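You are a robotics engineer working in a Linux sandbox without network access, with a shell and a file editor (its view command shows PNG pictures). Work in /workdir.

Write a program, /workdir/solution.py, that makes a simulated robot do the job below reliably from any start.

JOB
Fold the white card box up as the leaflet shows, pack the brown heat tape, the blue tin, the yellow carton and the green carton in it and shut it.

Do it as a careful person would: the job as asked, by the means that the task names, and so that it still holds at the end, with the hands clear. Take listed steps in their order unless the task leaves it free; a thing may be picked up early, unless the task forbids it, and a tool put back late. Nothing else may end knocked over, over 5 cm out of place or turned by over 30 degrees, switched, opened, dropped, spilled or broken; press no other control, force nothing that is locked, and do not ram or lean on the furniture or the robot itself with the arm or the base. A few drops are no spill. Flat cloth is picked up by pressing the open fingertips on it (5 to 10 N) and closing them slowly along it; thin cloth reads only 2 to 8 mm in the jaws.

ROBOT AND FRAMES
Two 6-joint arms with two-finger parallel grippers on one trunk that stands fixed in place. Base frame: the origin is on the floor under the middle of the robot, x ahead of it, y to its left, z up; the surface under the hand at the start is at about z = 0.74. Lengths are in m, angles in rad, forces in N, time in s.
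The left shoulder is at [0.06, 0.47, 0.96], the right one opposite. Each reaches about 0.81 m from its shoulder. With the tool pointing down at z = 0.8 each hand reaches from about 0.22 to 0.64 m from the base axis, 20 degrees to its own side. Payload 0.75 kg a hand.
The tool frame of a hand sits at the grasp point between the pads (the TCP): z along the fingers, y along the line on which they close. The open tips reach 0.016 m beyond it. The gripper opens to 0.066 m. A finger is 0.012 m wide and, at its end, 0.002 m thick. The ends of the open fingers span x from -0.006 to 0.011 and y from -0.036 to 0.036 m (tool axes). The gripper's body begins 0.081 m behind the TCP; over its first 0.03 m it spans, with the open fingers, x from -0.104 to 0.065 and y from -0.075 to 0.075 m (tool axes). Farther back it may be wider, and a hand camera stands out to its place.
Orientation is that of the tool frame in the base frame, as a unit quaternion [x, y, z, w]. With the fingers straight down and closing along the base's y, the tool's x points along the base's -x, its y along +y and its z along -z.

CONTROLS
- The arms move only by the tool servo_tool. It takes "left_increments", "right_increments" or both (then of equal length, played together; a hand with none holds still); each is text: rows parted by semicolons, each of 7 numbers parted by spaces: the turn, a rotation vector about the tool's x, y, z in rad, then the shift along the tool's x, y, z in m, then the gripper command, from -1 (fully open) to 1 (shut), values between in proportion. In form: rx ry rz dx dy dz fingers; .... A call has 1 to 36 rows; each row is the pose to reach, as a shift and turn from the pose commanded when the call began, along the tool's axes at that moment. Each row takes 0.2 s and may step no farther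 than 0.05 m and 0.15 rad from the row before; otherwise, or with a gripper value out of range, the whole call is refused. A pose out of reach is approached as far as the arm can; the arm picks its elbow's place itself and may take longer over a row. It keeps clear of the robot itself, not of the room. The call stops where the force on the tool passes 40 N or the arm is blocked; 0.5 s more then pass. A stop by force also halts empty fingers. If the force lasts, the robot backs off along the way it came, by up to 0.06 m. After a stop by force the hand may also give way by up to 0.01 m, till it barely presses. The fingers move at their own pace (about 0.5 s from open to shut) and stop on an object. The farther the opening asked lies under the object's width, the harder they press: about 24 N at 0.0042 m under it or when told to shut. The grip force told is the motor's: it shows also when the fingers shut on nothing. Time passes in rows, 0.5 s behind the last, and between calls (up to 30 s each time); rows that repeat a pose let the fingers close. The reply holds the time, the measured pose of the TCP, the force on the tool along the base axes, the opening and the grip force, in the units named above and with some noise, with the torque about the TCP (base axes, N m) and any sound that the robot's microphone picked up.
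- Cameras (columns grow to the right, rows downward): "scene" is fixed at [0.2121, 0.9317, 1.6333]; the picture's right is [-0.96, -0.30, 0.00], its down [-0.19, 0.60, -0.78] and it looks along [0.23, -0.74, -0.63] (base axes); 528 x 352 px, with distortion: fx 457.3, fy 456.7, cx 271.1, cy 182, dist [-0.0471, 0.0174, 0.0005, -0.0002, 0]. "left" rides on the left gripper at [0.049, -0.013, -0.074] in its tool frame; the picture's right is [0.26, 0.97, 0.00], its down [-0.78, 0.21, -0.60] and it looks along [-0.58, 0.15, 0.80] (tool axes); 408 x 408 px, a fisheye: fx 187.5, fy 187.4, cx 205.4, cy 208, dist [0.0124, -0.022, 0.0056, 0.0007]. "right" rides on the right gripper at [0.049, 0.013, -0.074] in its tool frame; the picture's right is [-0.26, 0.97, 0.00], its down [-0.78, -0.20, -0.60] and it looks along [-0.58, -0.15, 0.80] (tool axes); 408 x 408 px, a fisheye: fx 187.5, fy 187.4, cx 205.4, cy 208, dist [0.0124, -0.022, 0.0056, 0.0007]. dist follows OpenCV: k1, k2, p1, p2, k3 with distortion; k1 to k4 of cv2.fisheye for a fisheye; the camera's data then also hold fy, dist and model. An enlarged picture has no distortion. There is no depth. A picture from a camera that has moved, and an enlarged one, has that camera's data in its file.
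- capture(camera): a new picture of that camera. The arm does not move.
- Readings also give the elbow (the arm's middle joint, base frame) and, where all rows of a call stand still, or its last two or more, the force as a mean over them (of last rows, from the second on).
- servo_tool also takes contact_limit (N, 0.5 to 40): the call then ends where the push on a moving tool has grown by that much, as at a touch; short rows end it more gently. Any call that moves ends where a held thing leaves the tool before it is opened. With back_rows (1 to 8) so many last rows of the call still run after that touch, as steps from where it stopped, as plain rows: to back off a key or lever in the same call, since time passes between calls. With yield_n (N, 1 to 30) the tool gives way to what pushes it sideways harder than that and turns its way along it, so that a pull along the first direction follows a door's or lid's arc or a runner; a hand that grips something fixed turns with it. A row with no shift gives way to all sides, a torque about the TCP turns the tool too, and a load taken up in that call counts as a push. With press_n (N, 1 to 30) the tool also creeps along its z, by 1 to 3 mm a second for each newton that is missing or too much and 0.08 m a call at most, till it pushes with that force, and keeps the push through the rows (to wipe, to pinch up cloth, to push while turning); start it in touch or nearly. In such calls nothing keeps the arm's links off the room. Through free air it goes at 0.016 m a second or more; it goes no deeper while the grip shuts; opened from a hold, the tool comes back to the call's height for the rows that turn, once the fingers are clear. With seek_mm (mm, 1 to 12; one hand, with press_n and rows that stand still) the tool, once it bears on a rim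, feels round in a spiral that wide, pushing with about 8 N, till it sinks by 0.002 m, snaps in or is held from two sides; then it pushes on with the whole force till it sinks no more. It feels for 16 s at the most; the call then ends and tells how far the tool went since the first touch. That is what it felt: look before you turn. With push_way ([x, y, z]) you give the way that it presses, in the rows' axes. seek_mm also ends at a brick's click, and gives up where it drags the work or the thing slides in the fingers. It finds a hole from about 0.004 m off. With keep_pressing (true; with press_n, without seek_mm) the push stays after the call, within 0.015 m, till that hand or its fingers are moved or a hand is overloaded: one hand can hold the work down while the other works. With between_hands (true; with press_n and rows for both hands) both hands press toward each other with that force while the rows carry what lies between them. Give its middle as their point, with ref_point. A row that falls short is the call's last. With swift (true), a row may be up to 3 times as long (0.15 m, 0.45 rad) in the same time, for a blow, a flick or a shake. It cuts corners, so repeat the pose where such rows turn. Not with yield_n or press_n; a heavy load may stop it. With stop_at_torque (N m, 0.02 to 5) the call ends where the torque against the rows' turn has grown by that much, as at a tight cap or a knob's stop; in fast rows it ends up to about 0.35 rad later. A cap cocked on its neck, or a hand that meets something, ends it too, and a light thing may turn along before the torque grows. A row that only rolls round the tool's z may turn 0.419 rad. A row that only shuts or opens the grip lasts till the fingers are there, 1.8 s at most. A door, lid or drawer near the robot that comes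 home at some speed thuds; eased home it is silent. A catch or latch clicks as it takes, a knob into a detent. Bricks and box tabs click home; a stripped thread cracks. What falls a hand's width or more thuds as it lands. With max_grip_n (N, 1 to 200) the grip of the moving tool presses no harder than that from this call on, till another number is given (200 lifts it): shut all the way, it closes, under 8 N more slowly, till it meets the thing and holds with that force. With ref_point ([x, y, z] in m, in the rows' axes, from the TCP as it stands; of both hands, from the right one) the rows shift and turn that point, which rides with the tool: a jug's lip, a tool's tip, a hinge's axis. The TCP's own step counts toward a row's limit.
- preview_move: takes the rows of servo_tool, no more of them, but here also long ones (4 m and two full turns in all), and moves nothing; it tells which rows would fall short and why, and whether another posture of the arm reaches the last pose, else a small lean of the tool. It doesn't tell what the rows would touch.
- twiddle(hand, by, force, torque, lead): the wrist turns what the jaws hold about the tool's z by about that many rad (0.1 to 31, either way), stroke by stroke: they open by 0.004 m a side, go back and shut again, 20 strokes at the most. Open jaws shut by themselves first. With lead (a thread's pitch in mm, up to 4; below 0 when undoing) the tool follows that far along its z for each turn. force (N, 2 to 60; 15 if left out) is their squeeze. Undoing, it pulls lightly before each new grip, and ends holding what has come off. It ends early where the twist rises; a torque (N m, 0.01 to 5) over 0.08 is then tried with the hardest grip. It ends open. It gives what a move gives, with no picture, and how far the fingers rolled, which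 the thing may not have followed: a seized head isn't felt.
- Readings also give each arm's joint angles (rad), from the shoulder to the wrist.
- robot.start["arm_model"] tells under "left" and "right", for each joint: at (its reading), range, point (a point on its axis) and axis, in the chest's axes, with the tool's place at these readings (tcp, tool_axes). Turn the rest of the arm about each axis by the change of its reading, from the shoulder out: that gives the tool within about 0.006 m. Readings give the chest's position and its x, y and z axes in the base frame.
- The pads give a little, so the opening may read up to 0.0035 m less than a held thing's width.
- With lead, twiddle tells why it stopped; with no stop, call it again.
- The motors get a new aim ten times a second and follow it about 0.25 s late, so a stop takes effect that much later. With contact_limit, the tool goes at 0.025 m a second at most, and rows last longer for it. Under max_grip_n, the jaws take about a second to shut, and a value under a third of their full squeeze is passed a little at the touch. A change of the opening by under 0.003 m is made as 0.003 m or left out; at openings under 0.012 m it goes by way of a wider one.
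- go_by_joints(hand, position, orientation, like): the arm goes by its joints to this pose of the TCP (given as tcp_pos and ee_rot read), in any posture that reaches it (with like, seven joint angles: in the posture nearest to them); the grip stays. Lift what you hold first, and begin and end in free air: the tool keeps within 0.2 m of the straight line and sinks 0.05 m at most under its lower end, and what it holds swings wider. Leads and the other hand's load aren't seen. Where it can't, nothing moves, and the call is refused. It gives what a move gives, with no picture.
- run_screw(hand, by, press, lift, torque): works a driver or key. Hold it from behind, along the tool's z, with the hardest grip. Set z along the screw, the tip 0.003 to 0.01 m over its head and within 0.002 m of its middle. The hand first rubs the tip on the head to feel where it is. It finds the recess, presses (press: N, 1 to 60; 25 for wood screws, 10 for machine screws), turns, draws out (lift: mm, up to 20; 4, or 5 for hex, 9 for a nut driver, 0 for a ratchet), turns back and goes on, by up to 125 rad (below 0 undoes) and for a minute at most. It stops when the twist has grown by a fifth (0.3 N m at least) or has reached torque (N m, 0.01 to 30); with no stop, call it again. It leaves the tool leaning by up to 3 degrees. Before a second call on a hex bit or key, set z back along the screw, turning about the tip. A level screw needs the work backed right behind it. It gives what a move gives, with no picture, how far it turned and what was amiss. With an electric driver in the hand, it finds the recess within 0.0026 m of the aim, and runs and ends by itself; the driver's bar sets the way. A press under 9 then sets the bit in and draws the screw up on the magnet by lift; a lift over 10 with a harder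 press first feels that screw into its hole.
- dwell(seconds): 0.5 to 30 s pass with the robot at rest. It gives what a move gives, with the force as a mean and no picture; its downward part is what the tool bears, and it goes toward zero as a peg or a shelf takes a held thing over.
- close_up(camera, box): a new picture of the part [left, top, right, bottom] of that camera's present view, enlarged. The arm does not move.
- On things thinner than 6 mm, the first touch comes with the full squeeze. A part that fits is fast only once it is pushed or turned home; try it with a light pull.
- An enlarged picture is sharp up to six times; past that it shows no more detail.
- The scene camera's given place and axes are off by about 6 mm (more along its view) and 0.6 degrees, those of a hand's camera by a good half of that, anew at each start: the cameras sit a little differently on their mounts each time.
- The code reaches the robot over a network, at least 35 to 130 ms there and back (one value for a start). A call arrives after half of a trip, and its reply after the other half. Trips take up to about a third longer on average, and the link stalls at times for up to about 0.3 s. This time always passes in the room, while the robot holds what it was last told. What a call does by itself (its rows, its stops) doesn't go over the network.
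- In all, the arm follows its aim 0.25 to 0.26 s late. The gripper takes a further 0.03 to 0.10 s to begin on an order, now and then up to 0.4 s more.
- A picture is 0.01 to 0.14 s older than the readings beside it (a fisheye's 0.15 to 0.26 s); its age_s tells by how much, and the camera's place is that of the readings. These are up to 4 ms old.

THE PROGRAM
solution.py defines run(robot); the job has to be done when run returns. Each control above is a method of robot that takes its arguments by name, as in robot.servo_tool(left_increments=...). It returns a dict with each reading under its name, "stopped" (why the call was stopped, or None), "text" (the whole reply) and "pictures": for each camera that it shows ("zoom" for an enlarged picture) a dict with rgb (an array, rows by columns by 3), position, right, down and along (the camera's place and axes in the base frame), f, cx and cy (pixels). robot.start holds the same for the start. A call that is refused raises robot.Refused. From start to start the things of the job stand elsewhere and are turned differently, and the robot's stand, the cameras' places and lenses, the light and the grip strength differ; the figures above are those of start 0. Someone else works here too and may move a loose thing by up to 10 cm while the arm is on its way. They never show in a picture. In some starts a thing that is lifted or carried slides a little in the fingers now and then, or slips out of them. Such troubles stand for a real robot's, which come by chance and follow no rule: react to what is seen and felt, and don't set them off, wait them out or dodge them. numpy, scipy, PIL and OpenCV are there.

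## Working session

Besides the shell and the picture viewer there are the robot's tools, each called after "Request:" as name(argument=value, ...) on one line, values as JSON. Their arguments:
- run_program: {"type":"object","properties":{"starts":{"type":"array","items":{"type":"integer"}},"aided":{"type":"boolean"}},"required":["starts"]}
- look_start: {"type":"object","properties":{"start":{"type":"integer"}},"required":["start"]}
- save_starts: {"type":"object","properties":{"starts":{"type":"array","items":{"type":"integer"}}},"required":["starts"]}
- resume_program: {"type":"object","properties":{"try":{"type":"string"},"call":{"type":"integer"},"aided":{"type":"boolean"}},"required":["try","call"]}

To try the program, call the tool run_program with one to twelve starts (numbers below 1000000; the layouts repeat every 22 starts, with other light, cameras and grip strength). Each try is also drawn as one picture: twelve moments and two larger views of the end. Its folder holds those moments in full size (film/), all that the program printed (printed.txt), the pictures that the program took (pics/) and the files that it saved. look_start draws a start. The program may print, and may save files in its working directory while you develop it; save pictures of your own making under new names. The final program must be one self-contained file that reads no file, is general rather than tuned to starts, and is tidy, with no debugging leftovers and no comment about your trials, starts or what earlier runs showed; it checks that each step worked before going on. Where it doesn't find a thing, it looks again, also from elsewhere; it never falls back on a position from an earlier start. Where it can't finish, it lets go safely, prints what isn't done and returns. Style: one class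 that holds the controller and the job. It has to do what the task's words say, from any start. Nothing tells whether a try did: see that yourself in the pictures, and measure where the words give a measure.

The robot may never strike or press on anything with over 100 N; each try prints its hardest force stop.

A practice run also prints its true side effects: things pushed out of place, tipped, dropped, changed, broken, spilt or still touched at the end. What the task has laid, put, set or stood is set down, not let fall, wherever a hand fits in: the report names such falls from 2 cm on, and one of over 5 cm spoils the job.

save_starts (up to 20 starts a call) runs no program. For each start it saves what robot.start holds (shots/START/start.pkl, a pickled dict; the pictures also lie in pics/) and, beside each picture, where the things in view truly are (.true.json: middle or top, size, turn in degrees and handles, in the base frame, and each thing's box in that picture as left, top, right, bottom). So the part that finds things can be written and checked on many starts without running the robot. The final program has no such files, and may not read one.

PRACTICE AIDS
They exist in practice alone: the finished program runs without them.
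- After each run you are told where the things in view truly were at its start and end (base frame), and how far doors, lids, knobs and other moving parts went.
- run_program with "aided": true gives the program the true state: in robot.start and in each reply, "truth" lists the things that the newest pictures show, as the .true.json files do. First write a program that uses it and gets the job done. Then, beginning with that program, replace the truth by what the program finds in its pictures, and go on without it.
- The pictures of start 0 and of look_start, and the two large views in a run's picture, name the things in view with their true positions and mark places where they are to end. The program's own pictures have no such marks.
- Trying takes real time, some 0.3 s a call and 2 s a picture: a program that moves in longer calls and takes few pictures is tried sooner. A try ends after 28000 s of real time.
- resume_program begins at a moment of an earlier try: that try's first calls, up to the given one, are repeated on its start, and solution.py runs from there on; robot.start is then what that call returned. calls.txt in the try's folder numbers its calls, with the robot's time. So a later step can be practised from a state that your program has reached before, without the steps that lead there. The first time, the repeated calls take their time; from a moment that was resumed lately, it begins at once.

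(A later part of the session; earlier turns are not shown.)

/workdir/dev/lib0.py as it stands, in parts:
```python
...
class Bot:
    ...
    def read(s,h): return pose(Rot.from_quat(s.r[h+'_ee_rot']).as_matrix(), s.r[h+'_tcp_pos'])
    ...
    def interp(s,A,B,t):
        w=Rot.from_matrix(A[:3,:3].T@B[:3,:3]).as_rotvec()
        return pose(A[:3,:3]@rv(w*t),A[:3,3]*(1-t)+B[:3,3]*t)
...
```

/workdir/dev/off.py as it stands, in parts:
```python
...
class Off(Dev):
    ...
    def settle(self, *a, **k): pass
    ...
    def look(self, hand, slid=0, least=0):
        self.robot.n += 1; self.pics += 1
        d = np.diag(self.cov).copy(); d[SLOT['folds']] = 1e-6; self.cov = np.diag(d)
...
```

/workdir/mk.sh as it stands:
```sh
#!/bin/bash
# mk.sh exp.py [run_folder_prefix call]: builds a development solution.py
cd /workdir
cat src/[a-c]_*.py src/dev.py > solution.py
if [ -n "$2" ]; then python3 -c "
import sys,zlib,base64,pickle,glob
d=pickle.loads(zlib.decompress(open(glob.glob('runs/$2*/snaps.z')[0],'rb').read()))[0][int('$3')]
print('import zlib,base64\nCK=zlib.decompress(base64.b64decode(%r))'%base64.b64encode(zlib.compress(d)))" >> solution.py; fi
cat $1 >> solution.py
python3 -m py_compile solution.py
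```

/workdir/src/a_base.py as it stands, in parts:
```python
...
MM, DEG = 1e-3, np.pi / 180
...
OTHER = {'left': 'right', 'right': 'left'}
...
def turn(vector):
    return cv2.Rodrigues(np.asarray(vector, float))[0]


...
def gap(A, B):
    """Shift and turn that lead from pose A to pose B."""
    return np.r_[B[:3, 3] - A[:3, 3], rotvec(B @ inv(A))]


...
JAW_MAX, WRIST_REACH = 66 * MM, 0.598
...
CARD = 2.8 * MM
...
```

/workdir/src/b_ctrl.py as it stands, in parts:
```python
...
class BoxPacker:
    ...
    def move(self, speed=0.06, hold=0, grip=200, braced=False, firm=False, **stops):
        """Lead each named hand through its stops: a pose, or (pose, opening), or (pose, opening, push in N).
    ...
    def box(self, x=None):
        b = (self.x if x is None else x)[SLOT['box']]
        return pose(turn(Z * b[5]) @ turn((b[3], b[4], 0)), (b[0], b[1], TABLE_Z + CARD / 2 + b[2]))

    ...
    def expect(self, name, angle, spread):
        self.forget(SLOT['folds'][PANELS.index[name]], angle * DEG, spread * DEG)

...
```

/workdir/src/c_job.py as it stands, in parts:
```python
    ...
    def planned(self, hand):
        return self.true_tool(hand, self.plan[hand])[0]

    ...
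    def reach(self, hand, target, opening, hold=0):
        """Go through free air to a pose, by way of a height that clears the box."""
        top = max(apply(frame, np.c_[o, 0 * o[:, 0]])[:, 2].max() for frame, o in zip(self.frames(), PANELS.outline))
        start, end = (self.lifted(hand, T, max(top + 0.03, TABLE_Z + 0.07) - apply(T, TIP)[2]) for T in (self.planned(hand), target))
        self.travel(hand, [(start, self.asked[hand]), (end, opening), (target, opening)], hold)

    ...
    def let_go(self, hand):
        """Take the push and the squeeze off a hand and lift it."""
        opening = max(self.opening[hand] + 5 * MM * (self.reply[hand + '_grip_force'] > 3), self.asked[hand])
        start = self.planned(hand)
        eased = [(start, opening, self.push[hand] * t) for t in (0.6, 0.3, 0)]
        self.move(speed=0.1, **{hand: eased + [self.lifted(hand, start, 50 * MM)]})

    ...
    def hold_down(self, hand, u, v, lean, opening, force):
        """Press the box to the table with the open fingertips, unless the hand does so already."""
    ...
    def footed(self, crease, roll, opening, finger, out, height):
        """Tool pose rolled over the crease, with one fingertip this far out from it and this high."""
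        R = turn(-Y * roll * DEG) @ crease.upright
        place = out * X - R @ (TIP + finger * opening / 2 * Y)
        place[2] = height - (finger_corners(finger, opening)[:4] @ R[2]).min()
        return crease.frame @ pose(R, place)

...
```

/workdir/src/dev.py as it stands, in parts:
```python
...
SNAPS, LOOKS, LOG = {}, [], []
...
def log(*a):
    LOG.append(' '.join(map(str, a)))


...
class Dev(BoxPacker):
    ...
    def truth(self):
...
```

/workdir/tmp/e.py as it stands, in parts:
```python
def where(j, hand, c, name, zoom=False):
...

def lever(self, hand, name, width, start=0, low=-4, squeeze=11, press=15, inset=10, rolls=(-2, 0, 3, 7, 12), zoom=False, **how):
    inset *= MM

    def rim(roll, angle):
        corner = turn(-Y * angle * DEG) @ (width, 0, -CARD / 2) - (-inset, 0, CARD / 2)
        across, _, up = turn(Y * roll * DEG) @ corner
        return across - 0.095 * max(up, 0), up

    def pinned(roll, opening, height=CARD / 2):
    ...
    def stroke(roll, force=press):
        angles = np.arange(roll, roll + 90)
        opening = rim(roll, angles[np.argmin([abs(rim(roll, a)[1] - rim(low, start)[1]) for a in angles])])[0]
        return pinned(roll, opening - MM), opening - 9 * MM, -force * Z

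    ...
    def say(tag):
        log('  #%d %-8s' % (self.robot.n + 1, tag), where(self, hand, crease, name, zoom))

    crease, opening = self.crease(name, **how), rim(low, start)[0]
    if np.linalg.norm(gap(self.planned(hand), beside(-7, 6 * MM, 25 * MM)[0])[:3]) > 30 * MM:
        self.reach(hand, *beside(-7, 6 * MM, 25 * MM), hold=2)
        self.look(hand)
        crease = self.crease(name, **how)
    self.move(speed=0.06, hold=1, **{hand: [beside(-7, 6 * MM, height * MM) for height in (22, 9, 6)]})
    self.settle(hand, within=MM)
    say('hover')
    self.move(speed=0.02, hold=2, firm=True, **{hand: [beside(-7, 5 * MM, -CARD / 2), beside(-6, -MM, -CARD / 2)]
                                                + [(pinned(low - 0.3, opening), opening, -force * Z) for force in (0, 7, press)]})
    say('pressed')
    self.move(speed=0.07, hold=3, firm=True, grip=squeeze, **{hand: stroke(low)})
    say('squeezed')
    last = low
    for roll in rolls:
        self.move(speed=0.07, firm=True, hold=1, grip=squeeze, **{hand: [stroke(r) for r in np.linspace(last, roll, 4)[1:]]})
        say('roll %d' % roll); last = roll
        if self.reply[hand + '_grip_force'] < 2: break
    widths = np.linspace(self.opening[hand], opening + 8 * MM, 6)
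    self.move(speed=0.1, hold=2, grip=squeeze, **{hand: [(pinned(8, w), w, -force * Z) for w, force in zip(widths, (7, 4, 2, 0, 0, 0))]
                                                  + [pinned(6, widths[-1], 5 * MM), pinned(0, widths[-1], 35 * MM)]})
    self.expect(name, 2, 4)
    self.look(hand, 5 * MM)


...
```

```bash
cd /workdir; python3 - <<'E'
s=open('exp/lv2.py').read()
s=s.replace("rolls=(-2, 0, 3, 7, 12), zoom=False,","rolls=(0, 3, 9, 15, 22), zoom=False, hard=18, reserve=9, more=0,")
s=s.replace("opening - 9 * MM, -force","opening - reserve * MM, -force")
s=s.replace("""grip=squeeze, **{hand: [stroke(r) for r in""","""grip=squeeze if last == low else hard, **{hand: [stroke(r, press + more * (last != low)) for r in""")
s=s.replace("    say('hover')\n","").replace("    say('pressed')\n","")
s=s.replace("< 2: break","< 1: break")
open('exp/lv2.py','w').write(s)
E
cat > exp/e70.py <<'E'


def job(j):
    for v in (dict(hard=18, rolls=(0,3,9,15)), dict(hard=200, rolls=(0,3,9,15)), dict(hard=200, reserve=13, rolls=(0,3,9,15,22,30))):
        log(v)
        lever(j, 'right', 'wing+', 29.3 * MM, start=max(j.truth().get('wing+', 0), 0), towards=-Y, along=.025, lean=8, **v)
E
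cat exp/lv2.py exp/e70.py > tmp/e.py; ./mk.sh tmp/e.py 074_start25 432
```

```text
(no output)
```

Request:
resume_program(try="074_start25", call=432, aided=true)

```text
start 25: the program ran to its end; ended at 889 s after 50 calls; force stops 0; side effects: none; picture: runs/076_start25/film.png
truly, at the start (base frame, m): white card box middle [0.328, 0.158, 0.741], turned -169.0 degrees; brown heat tape middle [0.544, 0.257, 0.748], turned -73.0 degrees; white card box inside top [0.328, 0.157, 0.743], turned -169.0 degrees; blue tin middle [0.514, 0.136, 0.748], turned -29.0 degrees; yellow carton middle [0.548, 0.042, 0.748], turned 96.0 degrees; green carton middle [0.522, -0.09, 0.748], turned 74.0 degrees; white card box front wall middle [0.31, 0.247, 0.741], turned to -0.0 degrees (shut 90.0, open 0.0); white card box lid middle [0.363, -0.014, 0.741], turned to 0.0 degrees (shut 90.0, open 0.0); white card box wall top middle [0.305, 0.269, 0.741], turned to 0.0 degrees (shut 90.0, open 0.0); white card box lid flap middle [0.379, -0.094, 0.741], turned to 0.0 degrees (shut 90.0, open 0.0); white card box left front ear middle [0.408, 0.268, 0.741], turned to 0.0 degrees (shut 90.0, open 0.0); white card box inner wall middle [0.301, 0.291, 0.741], turned to 0.0 degrees (shut 90.0, open 0.0); white card box right lid wing middle [0.274, -0.035, 0.741], turned to 0.0 degrees (shut 90.0, open 0.0); white card box left side middle [0.426, 0.178, 0.741], turned to 0.0 degrees (shut 90.0, open 0.0); white card box left lid wing middle [0.453, 0.001, 0.741], turned to 0.0 degrees (shut 90.0, open 0.0); white card box back wall middle [0.346, 0.069, 0.741], turned to -0.0 degrees (shut 90.0, open 0.0)
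truly, at the end (base frame, m): white card box middle [0.377, 0.113, 0.742], turned 180.0 degrees; brown heat tape middle [0.544, 0.257, 0.748], turned -73.0 degrees; white card box inside top [0.377, 0.111, 0.743], turned 180.0 degrees; blue tin middle [0.564, 0.137, 0.748], turned -29.0 degrees; yellow carton middle [0.548, 0.042, 0.748], turned 96.0 degrees; green carton middle [0.55, -0.093, 0.748], turned 73.0 degrees; white card box left lid wing middle [0.467, -0.066, 0.743], turned to 4.1 degrees (shut 90.0, open 0.0); white card box lid middle [0.376, -0.063, 0.741], turned to 0.1 degrees (shut 90.0, open 0.0); folded pink t-shirt middle [0.401, 0.444, 0.771], turned -89.0 degrees; white card box lid flap middle [0.376, -0.144, 0.742], turned to 1.0 degrees (shut 90.0, open 0.0); white card box left back ear middle [0.437, 0.044, 0.761], turned to 89.3 degrees (shut 90.0, open 0.0); folded grey t-shirt middle [0.398, 0.447, 0.75], turned -91.0 degrees; white card box back wall middle [0.377, 0.022, 0.742], turned to -0.1 degrees (shut 90.0, open 0.0); white card box right lid wing middle [0.3, -0.065, 0.756], turned to 94.2 degrees (shut 90.0, open 0.0); white card box left side middle [0.459, 0.113, 0.761], turned to 88.9 degrees (shut 90.0, open 0.0); white card box right back ear middle [0.317, 0.045, 0.76], turned to 89.4 degrees (shut 90.0, open 0.0)
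truly, parts that move: white card box front wall turns from 90 (shut) to 0 (open) degrees: -0 at the start, -0 to -0 on the way, -0 at the end; white card box lid turns from 90 (shut) to 0 (open) degrees: 0 at the start, 0 to 0.5 on the way, 0.1 at the end; white card box wall top turns from 90 (shut) to 0 (open) degrees: 0 at the start, 0 to 0 on the way, 0 at the end; white card box lid flap turns from 90 (shut) to 0 (open) degrees: 0 at the start, 0 to 1 on the way, 1 at the end; white card box left front ear turns from 90 (shut) to 0 (open) degrees: 0 at the start, 0 to 0 on the way, 0 at the end; white card box inner wall turns from 90 (shut) to 0 (open) degrees: 0 at the start, 0 to 0 on the way, 0 at the end; white card box right lid wing turns from 90 (shut) to 0 (open) degrees: 0 at the start, 0 to 94.3 on the way, 94.2 at the end; white card box left side turns from 90 (shut) to 0 (open) degrees: 0 at the start, 0 to 88.9 on the way, 88.9 at the end
```

```bash
cd /workdir; cut -c1-170 runs/076_start25/log.txt
```

```text
{'hard': 18, 'rolls': (0, 3, 9, 15)}
  #438 squeezed ang 0.5 w 37.4/ 9N pin u -9.3 z 2.2 | out u 28.1 z -0.5 || read -10.2 1.5 | 27.2 -1.1 fit 0.92 F [ 9  7 19]
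  #440 roll 0   ang 5.2 w 37.2/ 9N pin u -9.1 z 2.4 | out u 28.1 z 2.2 || read -9.9 1.7 | 27.3 1.6 fit 0.94 F [10  8 21]
  #442 roll 3   ang 8.9 w 36.8/15N pin u -9.0 z 2.4 | out u 27.7 z 4.1 || read -9.9 1.5 | 26.8 3.4 fit 0.92 F [10  7 20]
  #444 roll 9   ang 16.1 w 36.3/16N pin u -9.0 z 2.1 | out u 26.9 z 7.9 || read -9.8 1.6 | 26.0 7.5 fit 0.92 F [12  9 17]
  #446 roll 15  ang 2.9 w 29.4/ 0N pin u -8.1 z 2.4 | out u 20.5 z 9.9 || read -8.7 1.5 | 19.7 9.3 fit 0.92 F [10  8 18]
#448 lever r 385 113 2.8 fit 0.74/133 (T-1 +0 +0) | wing+ 3
{'hard': 200, 'rolls': (0, 3, 9, 15)}
  #454 squeezed ang 3.0 w 36.8/ 9N pin u -8.5 z 2.2 | out u 28.2 z -0.3 || read -8.3 1.6 | 28.4 -0.8 fit 0.92 F [ 2  2 22]
  #456 roll 0   ang 7.4 w 36.7/ 8N pin u -8.4 z 2.5 | out u 28.3 z 2.2 || read -8.3 1.7 | 28.4 1.6 fit 0.94 F [ 9  8 20]
  #458 roll 3   ang 11.0 w 32.5/ 9N pin u -4.4 z 2.2 | out u 28.0 z 4.0 || read -6.0 1.6 | 26.4 3.4 fit 0.90 F [10  7 19]
  #460 roll 9   ang 15.8 w 32.2/ 9N pin u -4.5 z 1.8 | out u 27.3 z 6.9 || read -6.0 1.5 | 25.8 6.7 fit 0.94 F [ 9  8 19]
  #462 roll 15  ang 3.2 w 28.8/ 0N pin u -4.4 z 2.1 | out u 23.5 z 9.5 || read -5.9 1.4 | 22.0 9.1 fit 0.94 F [ 8  7 18]
#464 lever r 383 113 1.6 fit 0.78/130 (T-1 +0 +0)
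{'hard': 200, 'reserve': 13, 'rolls': (0, 3, 9, 15, 22, 30)}
  #470 squeezed ang 3.5 w 37.3/10N pin u -9.1 z 2.2 | out u 28.1 z -0.3 || read -9.1 1.6 | 28.1 -0.8 fit 0.94 F [ 0 -1 19]
  #472 roll 0   ang 8.4 w 37.1/ 9N pin u -9.3 z 2.4 | out u 27.8 z 2.5 || read -9.2 1.8 | 27.9 2.1 fit 0.94 F [ 9  7 19]
  #474 roll 3   ang 10.4 w 28.8/ 9N pin u -0.8 z 1.9 | out u 28.0 z 3.4 || read -4.4 1.8 | 24.4 3.2 fit 0.92 F [ 8  6 19]
  #476 roll 9   ang 15.2 w 28.5/ 9N pin u -1.0 z 2.1 | out u 27.2 z 6.8 || read -4.5 1.8 | 23.7 6.6 fit 0.92 F [ 9  8 16]
  #478 roll 15  ang 18.4 w 28.2/12N pin u -0.9 z 1.9 | out u 26.4 z 9.3 || read -4.4 1.5 | 22.9 9.0 fit 0.92 F [12  8 15]
  #480 roll 22  ang 4.1 w 23.0/ 0N pin u -0.6 z 2.2 | out u 20.9 z 11.2 || read -3.9 1.6 | 17.5 10.9 fit 0.94 F [ 9  8 15]
#482 lever r 379 112 -0.3 fit 0.83/121 (T-2 +1 +0)
CHECKPOINT end call 482 t 888.9
```

```bash
cd /workdir
cat > exp/sc.py <<'E'


def scoop(self, hand, name, width, hold, roll=-10, inward=9, top=(6, 14, 24, 34, 44), opening=0.035, lifting=7, say_all=True, **how):
    def at(angle, off=0.0, push=0.0, up=0.0):
        out, _, height = turn(-Y * angle * DEG) @ (width, 0, -CARD / 2)
        need = lifting * min(angle / 25, 1)
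        force = (-push, 0, max(need - push * np.sin(angle * DEG), 0) / np.cos(angle * DEG)) if push else (0, 0, 0)
        return self.footed(crease, roll, opening, crease.outer, out + off, height + up), opening, crease.frame[:3, :3] @ force

    def say(tag):
        log('  #%d %-8s' % (self.robot.n + 1, tag), where(self, hand, crease, name), 'lid', self.truth().get('lid'))

    crease = self.crease(name, **how)
    self.reach(hand, *at(0, 6 * MM, up=25 * MM)[:2], hold=2)
    self.hold_down(OTHER[hand], **hold)
    self.look(hand)
    crease = self.crease(name, **how)
    self.move(speed=0.06, hold=1, **{hand: [at(0, 6 * MM, up=h * MM) for h in (10, 7)]})
    self.settle(hand, within=MM)
    T, o, f = at(0, 0, inward)
    self.move(speed=0.02, hold=2, braced=True, **{hand: [at(0, 5 * MM), (at(0, 3 * MM)[0], o, -3 * Z), (T, o, -3 * Z), (T, o, f / 2 - 3 * Z), (T, o, f - 3 * Z)]})
    say('pushed')
    last = 0
    for a in top:
        self.move(speed=0.04, hold=1, braced=True, **{hand: [at(b, 0, inward) for b in np.linspace(last, a, 4)[1:]]}); last = a
        if say_all or a == top[-1]: say('at %d' % a)
    self.move(speed=0.05, hold=2, braced=True, **{hand: [at(30, 0, 2), at(20, 3 * MM), at(15, 8 * MM), at(15, 8 * MM, up=30 * MM)]})
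    self.expect(name, 10, 7)
    self.look(hand, 5 * MM)
E
cat > exp/e70.py <<'E'


def job(j):
    for v in (dict(inward=9),):
        log(v)
        scoop(j, 'right', 'wing+', 29.3 * MM, dict(u=0, v=-0.12, lean=30, opening=0.06, force=20), towards=-Y, along=.025, lean=18, **v)
E
cat exp/lv2.py exp/sc.py exp/e70.py > tmp/e.py; ./mk.sh tmp/e.py 074_start25 432
```

```text
(no output)
```

Request:
resume_program(try="074_start25", call=432, aided=true)

```text
start 25: the program ran to its end; ended at 857 s after 23 calls; force stops 0; side effects: spares box lid is still touched; picture: runs/077_start25/film.png
truly, at the start (base frame, m): white card box middle [0.328, 0.158, 0.741], turned -169.0 degrees; brown heat tape middle [0.544, 0.257, 0.748], turned -73.0 degrees; white card box inside top [0.328, 0.157, 0.743], turned -169.0 degrees; blue tin middle [0.514, 0.136, 0.748], turned -29.0 degrees; yellow carton middle [0.548, 0.042, 0.748], turned 96.0 degrees; green carton middle [0.522, -0.09, 0.748], turned 74.0 degrees; white card box front wall middle [0.31, 0.247, 0.741], turned to -0.0 degrees (shut 90.0, open 0.0); white card box lid middle [0.363, -0.014, 0.741], turned to 0.0 degrees (shut 90.0, open 0.0); white card box wall top middle [0.305, 0.269, 0.741], turned to 0.0 degrees (shut 90.0, open 0.0); white card box lid flap middle [0.379, -0.094, 0.741], turned to 0.0 degrees (shut 90.0, open 0.0); white card box left front ear middle [0.408, 0.268, 0.741], turned to 0.0 degrees (shut 90.0, open 0.0); white card box inner wall middle [0.301, 0.291, 0.741], turned to 0.0 degrees (shut 90.0, open 0.0); white card box right lid wing middle [0.274, -0.035, 0.741], turned to 0.0 degrees (shut 90.0, open 0.0); white card box left side middle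 [0.426, 0.178, 0.741], turned to 0.0 degrees (shut 90.0, open 0.0); white card box left lid wing middle [0.453, 0.001, 0.741], turned to 0.0 degrees (shut 90.0, open 0.0); white card box back wall middle [0.346, 0.069, 0.741], turned to -0.0 degrees (shut 90.0, open 0.0)
truly, at the end (base frame, m): white card box middle [0.388, 0.113, 0.742], turned -177.0 degrees; brown heat tape middle [0.544, 0.257, 0.748], turned -73.0 degrees; white card box inside top [0.388, 0.112, 0.743], turned -177.0 degrees; blue tin middle [0.564, 0.137, 0.748], turned -29.0 degrees; yellow carton middle [0.548, 0.042, 0.748], turned 96.0 degrees; green carton middle [0.55, -0.093, 0.748], turned 73.0 degrees; white card box back wall middle [0.393, 0.023, 0.741], turned to -0.3 degrees (shut 90.0, open 0.0); white card box lid middle [0.397, -0.063, 0.741], turned to 0.3 degrees (shut 90.0, open 0.0); white card box left lid wing middle [0.488, -0.061, 0.742], turned to 0.2 degrees (shut 90.0, open 0.0); white card box right back ear middle [0.332, 0.042, 0.76], turned to 89.5 degrees (shut 90.0, open 0.0); white card box left back ear middle [0.452, 0.048, 0.761], turned to 89.3 degrees (shut 90.0, open 0.0); white card box right lid wing middle [0.321, -0.069, 0.755], turned to 94.3 degrees (shut 90.0, open 0.0); white card box lid flap middle [0.401, -0.144, 0.742], turned to 0.4 degrees (shut 90.0, open 0.0); white card box right side middle [0.307, 0.109, 0.761], turned to 90.3 degrees (shut 90.0, open 0.0); white card box left side middle [0.47, 0.117, 0.761], turned to 88.9 degrees (shut 90.0, open 0.0); white card box inner wall middle [0.385, 0.178, 0.761], turned to 88.8 degrees (shut 90.0, open 0.0)
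truly, parts that move: white card box front wall turns from 90 (shut) to 0 (open) degrees: -0 at the start, -0 to -0 on the way, -0 at the end; white card box lid turns from 90 (shut) to 0 (open) degrees: 0 at the start, 0 to 1.4 on the way, 0.3 at the end; white card box wall top turns from 90 (shut) to 0 (open) degrees: 0 at the start, 0 to 90.1 on the way, 90.1 at the end; white card box lid flap turns from 90 (shut) to 0 (open) degrees: 0 at the start, 0 to 0.4 on the way, 0.4 at the end; white card box left front ear turns from 90 (shut) to 0 (open) degrees: 0 at the start, 0 to 0 on the way, 0 at the end; white card box inner wall turns from 90 (shut) to 0 (open) degrees: 0 at the start, 0 to 88.8 on the way, 88.8 at the end; white card box right lid wing turns from 90 (shut) to 0 (open) degrees: 0 at the start, 0 to 94.3 on the way, 94.3 at the end; white card box left side turns from 90 (shut) to 0 (open) degrees: 0 at the start, 0 to 88.9 on the way, 88.9 at the end
```

```bash
cd /workdir; cut -c1-170 runs/077_start25/log.txt
```

```text
{'inward': 9}
#435 hold_down l 387 113 3.5 fit 0.82/127 (T-1 +0 +0)
#438 scoop r 388 113 3.4 fit 0.75/127 (T-2 +1 -0) | inner 86/T89
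  #443 pushed   ang 0.4 w 36.7/ 6N pin u -7.8 z 7.3 | out u 28.4 z 0.6 || read -8.0 6.5 | 28.1 -0.6 fit 0.88 F [20  3  6] lid 0.3
  #445 at 6     ang 5.6 w 36.7/ 6N pin u -8.1 z 10.2 | out u 28.0 z 3.2 || read -8.5 11.4 | 27.5 3.9 fit 0.87 F [10 -4 -6] lid 1.4
  #447 at 14    ang 0.2 w 34.8/ 0N pin u -50.4 z 17.1 | out u -16.7 z 8.6 || read -49.2 16.7 | -15.5 8.0 fit 0.74 F [12 10 -4] lid 0.3
  #449 at 24    ang 0.2 w 34.8/ 0N pin u -47.8 z 23.1 | out u -14.1 z 14.4 || read -47.8 22.6 | -14.1 13.7 fit 0.79 F [11  8 -6] lid 0.3
  #451 at 34    ang 0.2 w 34.8/ 0N pin u -48.4 z 26.9 | out u -14.7 z 18.1 || read -48.3 26.6 | -14.6 17.8 fit 0.79 F [15 13 -4] lid 0.3
  #453 at 44    ang 0.2 w 34.8/ 0N pin u -51.4 z 28.0 | out u -17.7 z 19.2 || read -51.0 27.6 | -17.3 18.7 fit 0.79 F [15 12 -5] lid 0.3
#455 scoop r 389 113 2.9 fit 0.83/127 (T-1 +0 +0) | inner 86/T89
CHECKPOINT end call 455 t 856.7
```

```bash
cd /workdir
cat > exp/lv3.py <<'E'


def lever3(self, hand, name, width, start=0, press=15, inset=30, stages=((6, 9, 0), (14, 15, 2), (24, 19, 4), (38, 22, 4)), back=True, **how):
    inset *= MM

    def span(angle):
        across, _, up = turn(-Y * angle * DEG) @ (width, 0, -CARD / 2) + (inset, 0, -CARD / 2 - width * np.sin(start * DEG))
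        return np.arctan2(up, across) / DEG, np.hypot(across, up)

    def pinned(roll, opening, height=CARD / 2):
        return self.footed(crease, roll, opening, crease.inner, -inset - MM, height)

    def stroke(angle, inward=0, force=press):
        roll, opening = span(angle)
        return pinned(roll + np.interp(angle - start, (0, 8, 30), (0, 1, 2.5)), opening - MM), opening - 10 * MM, crease.frame[:3, :3] @ (-inward, 0, -force)

    def beside(roll, off, height):
        return self.footed(crease, low + roll, opening, crease.outer, opening - inset + off, height), opening

    def say(tag):
        s = where(self, hand, crease, name); log('  #%d %-8s' % (self.robot.n, tag), s.split('||')[0], s.split('fit')[1], 'T %s' % np.round((self.truth().get('box', dict(centre=np.zeros(3)))['centre'][:2]) * 1000 if 0 else 0))

    crease, (low, opening) = self.crease(name, **how), span(start)
    if np.linalg.norm(gap(self.planned(hand), beside(-2, 6 * MM, 25 * MM)[0])[:3]) > 30 * MM:
        self.reach(hand, *beside(-2, 6 * MM, 25 * MM), hold=2)
        self.look(hand)
        crease = self.crease(name, **how)
    self.move(speed=0.06, hold=1, **{hand: [beside(-2, 6 * MM, height * MM) for height in (22, 9, 6)]})
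    self.settle(hand, within=MM)
    self.move(speed=0.02, hold=1, firm=True, **{hand: [beside(-2, 5 * MM, -CARD / 2), beside(-1.5, -MM, -CARD / 2)]
                                                + [(pinned(low, opening), opening, -force * Z) for force in (0, 7, press)]})
    self.move(speed=0.07, hold=3, firm=True, grip=stages[0][1], **{hand: stroke(start)})
    say('squeezed')
    last = start
    for angle, grip, inward in stages:
        self.move(speed=0.07, firm=True, hold=1, grip=grip, **{hand: [stroke(a, inward) for a in np.linspace(last, angle, 5)[1:]]})
        say('at %d' % angle); last = angle
        if self.reply[hand + '_grip_force'] < 1: break
    widths = np.linspace(self.opening[hand], min(opening + 8 * MM, JAW_MAX), 6)
    roll = span(start + 14)[0]
    self.move(speed=0.1, hold=2, grip=grip, **{hand: [stroke(a, 0, 12) for a in np.linspace(last, start + 14, 4)[1:]] +[(pinned(roll, w), w, -force * Z) for w, force in zip(widths, (7, 4, 2, 0, 0, 0))]
                                                  + [pinned(roll, widths[-1], 5 * MM), pinned(0, widths[-1], 35 * MM)]})
    self.expect(name, 6, 6)
    self.look(hand, 5 * MM)
E
sed -i "s/, 'T %s' % np.round.*else 0))/)/" exp/lv3.py
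cat > exp/e70.py <<'E'


def job(j):
    for v in (dict(inset=28),):
        log(v)
        lever3(j, 'right', 'wing+', 29.3 * MM, start=0, towards=-Y, along=.025, lean=8, **v)
    for v in (dict(inset=28, stages=((6, 9, 0), (14, 14, 2), (24, 16, 4), (38, 16, 5))),):
        log(v)
        lever3(j, 'right', 'flap', 29.3 * MM, start=0, towards=-X, **v)
E
cat exp/lv2.py exp/lv3.py exp/e70.py > tmp/e.py; ./mk.sh tmp/e.py 074_start25 432
```

```text
(no output)
```

Request:
resume_program(try="074_start25", call=432, aided=true)

```text
start 25: the program ran to its end; ended at 876 s after 31 calls; force stops 0; side effects: none; picture: runs/078_start25/film.png
truly, at the start (base frame, m): white card box middle [0.328, 0.158, 0.741], turned -169.0 degrees; brown heat tape middle [0.544, 0.257, 0.748], turned -73.0 degrees; white card box inside top [0.328, 0.157, 0.743], turned -169.0 degrees; blue tin middle [0.514, 0.136, 0.748], turned -29.0 degrees; yellow carton middle [0.548, 0.042, 0.748], turned 96.0 degrees; green carton middle [0.522, -0.09, 0.748], turned 74.0 degrees; white card box front wall middle [0.31, 0.247, 0.741], turned to -0.0 degrees (shut 90.0, open 0.0); white card box lid middle [0.363, -0.014, 0.741], turned to 0.0 degrees (shut 90.0, open 0.0); white card box wall top middle [0.305, 0.269, 0.741], turned to 0.0 degrees (shut 90.0, open 0.0); white card box lid flap middle [0.379, -0.094, 0.741], turned to 0.0 degrees (shut 90.0, open 0.0); white card box left front ear middle [0.408, 0.268, 0.741], turned to 0.0 degrees (shut 90.0, open 0.0); white card box inner wall middle [0.301, 0.291, 0.741], turned to 0.0 degrees (shut 90.0, open 0.0); white card box right lid wing middle [0.274, -0.035, 0.741], turned to 0.0 degrees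 (shut 90.0, open 0.0); white card box left side middle [0.426, 0.178, 0.741], turned to 0.0 degrees (shut 90.0, open 0.0); white card box left lid wing middle [0.453, 0.001, 0.741], turned to 0.0 degrees (shut 90.0, open 0.0); white card box back wall middle [0.346, 0.069, 0.741], turned to -0.0 degrees (shut 90.0, open 0.0)
truly, at the end (base frame, m): white card box middle [0.385, 0.123, 0.742], turned -178.0 degrees; brown heat tape middle [0.544, 0.257, 0.748], turned -73.0 degrees; white card box inside top [0.385, 0.122, 0.743], turned -178.0 degrees; blue tin middle [0.564, 0.137, 0.748], turned -29.0 degrees; yellow carton middle [0.548, 0.042, 0.748], turned 96.0 degrees; green carton middle [0.55, -0.093, 0.748], turned 73.0 degrees; white card box lid flap middle [0.394, -0.134, 0.744], turned to 9.2 degrees (shut 90.0, open 0.0); white card box lid middle [0.391, -0.053, 0.741], turned to 0.0 degrees (shut 90.0, open 0.0); white card box right lid wing middle [0.315, -0.058, 0.756], turned to 94.2 degrees (shut 90.0, open 0.0); white card box left lid wing middle [0.482, -0.052, 0.742], turned to 0.4 degrees (shut 90.0, open 0.0); folded pink t-shirt middle [0.401, 0.444, 0.771], turned -89.0 degrees; folded grey t-shirt middle [0.398, 0.447, 0.75], turned -91.0 degrees; white card box back wall middle [0.388, 0.033, 0.742], turned to -0.0 degrees (shut 90.0, open 0.0); brass thumb nut middle [0.275, -0.263, 0.773], turned -90.0 degrees; white card box left back ear middle [0.448, 0.057, 0.761], turned to 89.3 degrees (shut 90.0, open 0.0); white card box right back ear middle [0.328, 0.053, 0.76], turned to 89.4 degrees (shut 90.0, open 0.0)
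truly, parts that move: white card box front wall turns from 90 (shut) to 0 (open) degrees: -0 at the start, -0 to -0 on the way, -0 at the end; white card box lid turns from 90 (shut) to 0 (open) degrees: 0 at the start, 0 to 0.4 on the way, 0 at the end; white card box wall top turns from 90 (shut) to 0 (open) degrees: 0 at the start, 0 to 90.1 on the way, 90.1 at the end; white card box lid flap turns from 90 (shut) to 0 (open) degrees: 0 at the start, 0 to 24.7 on the way, 9.2 at the end; white card box left front ear turns from 90 (shut) to 0 (open) degrees: 0 at the start, 0 to 0 on the way, 0 at the end; white card box inner wall turns from 90 (shut) to 0 (open) degrees: 0 at the start, 0 to 0 on the way, 0 at the end; white card box right lid wing turns from 90 (shut) to 0 (open) degrees: 0 at the start, 0 to 94.3 on the way, 94.2 at the end; white card box left side turns from 90 (shut) to 0 (open) degrees: 0 at the start, 0 to 88.9 on the way, 88.9 at the end
```

```bash
cd /workdir; cut -c1-170 runs/078_start25/log.txt
```

```text
{'inset': 28}
  #438 squeezed ang 0.9 w 56.5/ 6N pin u -28.3 z 2.2 | out u 28.1 z -0.5   0.93 F [ 8  6 18]
  #440 at 6     ang 6.0 w 56.2/ 9N pin u -28.2 z 2.7 | out u 28.0 z 2.9   0.93 F [ 4  3 19]
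  #442 at 14    ang 14.4 w 55.6/16N pin u -28.0 z 2.4 | out u 27.4 z 7.0   0.93 F [13  9 16]
  #444 at 24    ang 0.4 w 45.0/ 0N pin u -24.7 z 2.3 | out u 19.7 z 10.0   0.95 F [14  6 18]
#446 lever3 r 386 113 2.8 fit 0.89/136 (T-2 +1 +0) | back ear+ -0/T89
{'inset': 28, 'stages': ((6, 9, 0), (14, 14, 2), (24, 16, 4), (38, 16, 5))}
#448 lever3 r 386 113 2.6 fit 0.93/79 (T-2 +1 +0) | back ear+ -0/T89
  #453 squeezed ang 0.5 w 55.7/ 9N pin u -27.4 z 2.0 | out u 28.3 z -0.5   0.96 F [-3 -4 18]
  #455 at 6     ang 7.4 w 55.5/ 7N pin u -27.4 z 1.9 | out u 28.1 z 3.1   0.96 F [-6 -8 21]
  #457 at 14    ang 15.7 w 54.8/12N pin u -27.3 z 2.1 | out u 27.3 z 7.4   0.96 F [ -2 -10  22]
  #459 at 24    ang 24.7 w 53.7/16N pin u -27.2 z 1.9 | out u 25.7 z 11.8   0.95 F [ -4 -14  21]
  #461 at 38    ang 11.8 w 43.0/ 0N pin u -26.6 z 1.6 | out u 14.3 z 15.4   0.50 F [  0 -10  18]
#463 lever3 r 386 123 1.8 fit 0.94/77 (T-1 +0 +0) | flap 9 | back ear+ -0/T89
CHECKPOINT end call 463 t 876.3
```

```bash
cd /workdir; cat > exp/lv4.py <<'E'


def lever4(self, hand, name, width, start=0, press=15, inset=10, grip=8, inward=0, dwell=0, extra=0, cap=20, **how):
    inset *= MM

    def span(angle):
        across, _, up = turn(-Y * angle * DEG) @ (width, 0, -CARD / 2) + (inset, 0, -CARD / 2 - width * np.sin(start * DEG))
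        return np.arctan2(up, across) / DEG, np.hypot(across, up)

    def pinned(roll, opening, height=CARD / 2):
        return self.footed(crease, roll, opening, crease.inner, -inset - MM, height)

    def stroke(angle, inward=0, force=press):
        roll, opening = span(angle)
        return pinned(roll + np.interp(angle - start, (0, 8, 30), (0, .7, 1.5)), opening - MM), opening - 10 * MM, crease.frame[:3, :3] @ (-inward, 0, -force)

    def beside(roll, off, height):
        return self.footed(crease, low + roll, opening, crease.outer, opening - inset + off, height), opening

    crease, (low, opening) = self.crease(name, **how), span(start)
    self.reach(hand, *beside(-2, 6 * MM, 25 * MM), hold=2) if np.linalg.norm(gap(self.planned(hand), beside(-2, 6 * MM, 25 * MM)[0])[:3]) > 30 * MM else 0
    self.move(speed=0.06, hold=1, **{hand: [beside(-2, 6 * MM, height * MM) for height in (22, 9, 6)]})
    self.settle(hand, within=MM)
    self.move(speed=0.02, hold=1, firm=True, **{hand: [beside(-2, 5 * MM, -CARD / 2), beside(-1.5, -MM, -CARD / 2)]
                                                + [(pinned(low, opening), opening, -force * Z) for force in (0, 7, press)]})
    self.move(speed=0.07, hold=3, firm=True, grip=min(grip, 9), **{hand: stroke(start)})
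    self.move(speed=0.07, firm=True, grip=min(grip, 9), **{hand: [stroke(a, inward) for a in np.linspace(start, 5, 5)[1:]]})
    s, angle = '', 5
    for angle in np.arange(6.5, cap + .1, 1.5):
        self.move(speed=0.07, firm=True, grip=grip, **{hand: stroke(angle, inward)})
        g = self.reply[hand + '_grip_force']
        if g < 1: break
        s += ' %.1f/%.0f' % (self.opening[hand] * 1000, g)
    else: s += ' HELD'
    self.robot.capture(camera=hand); s += ' now %s' % self.truth().get(name)
    widths = np.linspace(self.opening[hand], min(opening + 8 * MM, JAW_MAX), 6)
    roll = span(start + 10)[0]
    self.move(speed=0.1, hold=2, grip=grip, **{hand: [stroke(a, 0, 12) for a in np.linspace(angle, start + 10, 3)[1:]] + [(pinned(roll, w), w, -force * Z) for w, force in zip(widths, (7, 4, 2, 0, 0, 0))]
                                                  + [pinned(roll, widths[-1], 5 * MM), pinned(0, widths[-1], 35 * MM)]})
    self.expect(name, 1, 3)
    self.look(hand, 5 * MM); LOG.pop()
    return 'slip at %.1f rest %s x %.0f |%s' % (angle, self.truth().get(name), self.box()[0, 3] * 1000, s)
E
cat > exp/e70.py <<'E'


def job(j):
    for v in ({}, dict(lean=0), dict(inset=28), dict(press=9), dict(inward=3), dict(grip=5), dict(grip=12), dict(lean=16), dict(grip=12, inset=28), dict(grip=16)):
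        try: log(v, lever4(j, 'right', 'wing+', 29.3 * MM, **{**dict(towards=-Y, along=.025, lean=8), **v}))
        except Setback as e: log(v, e); j.let_go('right')
E
cat exp/lv4.py exp/e70.py > tmp/e.py; ./mk.sh tmp/e.py 074_start25 432
```

```text
(no output)
```

Request:
resume_program(try="074_start25", call=432, aided=true)

```text
start 25: the program ran to its end; ended at 1065 s after 159 calls; force stops 0; side effects: none; picture: runs/079_start25/film.png
truly, at the start (base frame, m): white card box middle [0.328, 0.158, 0.741], turned -169.0 degrees; brown heat tape middle [0.544, 0.257, 0.748], turned -73.0 degrees; white card box inside top [0.328, 0.157, 0.743], turned -169.0 degrees; blue tin middle [0.514, 0.136, 0.748], turned -29.0 degrees; yellow carton middle [0.548, 0.042, 0.748], turned 96.0 degrees; green carton middle [0.522, -0.09, 0.748], turned 74.0 degrees; white card box front wall middle [0.31, 0.247, 0.741], turned to -0.0 degrees (shut 90.0, open 0.0); white card box lid middle [0.363, -0.014, 0.741], turned to 0.0 degrees (shut 90.0, open 0.0); white card box wall top middle [0.305, 0.269, 0.741], turned to 0.0 degrees (shut 90.0, open 0.0); white card box lid flap middle [0.379, -0.094, 0.741], turned to 0.0 degrees (shut 90.0, open 0.0); white card box left front ear middle [0.408, 0.268, 0.741], turned to 0.0 degrees (shut 90.0, open 0.0); white card box inner wall middle [0.301, 0.291, 0.741], turned to 0.0 degrees (shut 90.0, open 0.0); white card box right lid wing middle [0.274, -0.035, 0.741], turned to 0.0 degrees (shut 90.0, open 0.0); white card box left side middle [0.426, 0.178, 0.741], turned to 0.0 degrees (shut 90.0, open 0.0); white card box left lid wing middle [0.453, 0.001, 0.741], turned to 0.0 degrees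 (shut 90.0, open 0.0); white card box back wall middle [0.346, 0.069, 0.741], turned to -0.0 degrees (shut 90.0, open 0.0)
truly, at the end (base frame, m): white card box middle [0.371, 0.114, 0.742], turned 177.0 degrees; brown heat tape middle [0.544, 0.257, 0.748], turned -73.0 degrees; white card box inside top [0.371, 0.112, 0.743], turned 177.0 degrees; blue tin middle [0.564, 0.137, 0.748], turned -29.0 degrees; yellow carton middle [0.548, 0.042, 0.748], turned 96.0 degrees; green carton middle [0.55, -0.093, 0.748], turned 73.0 degrees; white card box left lid wing middle [0.453, -0.069, 0.744], turned to 10.9 degrees (shut 90.0, open 0.0); white card box lid middle [0.362, -0.062, 0.742], turned to 0.0 degrees (shut 90.0, open 0.0); white card box lid flap middle [0.358, -0.143, 0.742], turned to 0.4 degrees (shut 90.0, open 0.0); folded pink t-shirt middle [0.401, 0.444, 0.771], turned -89.0 degrees; white card box left back ear middle [0.428, 0.042, 0.761], turned to 89.2 degrees (shut 90.0, open 0.0); folded grey t-shirt middle [0.398, 0.447, 0.75], turned -91.0 degrees; white card box back wall middle [0.367, 0.023, 0.742], turned to -0.0 degrees (shut 90.0, open 0.0); white card box right lid wing middle [0.286, -0.061, 0.756], turned to 94.1 degrees (shut 90.0, open 0.0); white card box left side middle [0.453, 0.11, 0.761], turned to 88.9 degrees (shut 90.0, open 0.0); white card box right back ear middle [0.308, 0.049, 0.76], turned to 89.4 degrees (shut 90.0, open 0.0)
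truly, parts that move: white card box front wall turns from 90 (shut) to 0 (open) degrees: -0 at the start, -0 to -0 on the way, -0 at the end; white card box lid turns from 90 (shut) to 0 (open) degrees: 0 at the start, 0 to 0.1 on the way, 0 at the end; white card box wall top turns from 90 (shut) to 0 (open) degrees: 0 at the start, 0 to 0 on the way, 0 at the end; white card box lid flap turns from 90 (shut) to 0 (open) degrees: 0 at the start, 0 to 0.4 on the way, 0.4 at the end; white card box left front ear turns from 90 (shut) to 0 (open) degrees: 0 at the start, 0 to 0 on the way, 0 at the end; white card box inner wall turns from 90 (shut) to 0 (open) degrees: 0 at the start, 0 to 0 on the way, 0 at the end; white card box right lid wing turns from 90 (shut) to 0 (open) degrees: 0 at the start, 0 to 94.3 on the way, 94.1 at the end; white card box left side turns from 90 (shut) to 0 (open) degrees: 0 at the start, 0 to 88.9 on the way, 88.9 at the end
```

```bash
cd /workdir; cut -c1-190 runs/079_start25/log.txt
```

```text
{} slip at 15.5 rest 0.4 x 385 | 36.8/7 36.7/7 36.7/7 36.6/7 36.6/6 36.6/7 now 0.3
{'lean': 0} the right hand cannot reach a place
{'inset': 28} slip at 15.5 rest 0.2 x 383 | 55.1/8 55.0/8 54.9/8 54.8/8 54.7/7 54.6/7 now 0.2
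{'press': 9} slip at 11.0 rest 0.9 x 382 | 37.9/6 37.9/4 37.9/5 now 0.9
{'inward': 3} slip at 20.0 rest 1.2 x 380 | 36.0/6 36.0/5 35.9/5 35.9/5 35.8/5 35.8/5 35.6/9 35.5/10 35.4/9 now 1.2
{'grip': 5} slip at 15.5 rest 1.7 x 378 | 38.3/6 38.2/6 38.2/6 38.1/6 38.0/5 38.0/5 now 1.7
{'grip': 12} slip at 20.0 rest 4.0 x 377 | 37.8/10 37.8/10 37.6/10 37.6/10 37.5/10 37.4/10 37.1/10 37.1/10 37.1/10 now 4.3
{'lean': 16} slip at 20.0 rest 4.0 x 376 | 38.0/6 37.9/6 37.9/6 37.8/6 37.7/6 37.7/6 37.7/6 37.5/5 37.5/4 now 5.1
{'grip': 12, 'inset': 28} slip at 20.0 rest 9.1 x 375 | 54.0/10 53.9/10 53.8/10 53.6/9 53.5/10 53.4/9 53.3/10 53.1/10 52.9/10 52.7/10 HELD now 23.8
{'grip': 16} slip at 20.0 rest 10.9 x 373 | 36.7/15 36.6/15 36.5/15 36.4/14 36.3/14 36.1/14 36.0/13 35.0/16 33.6/12 33.5/11 HELD now 28.1
CHECKPOINT end call 591 t 1064.5
```

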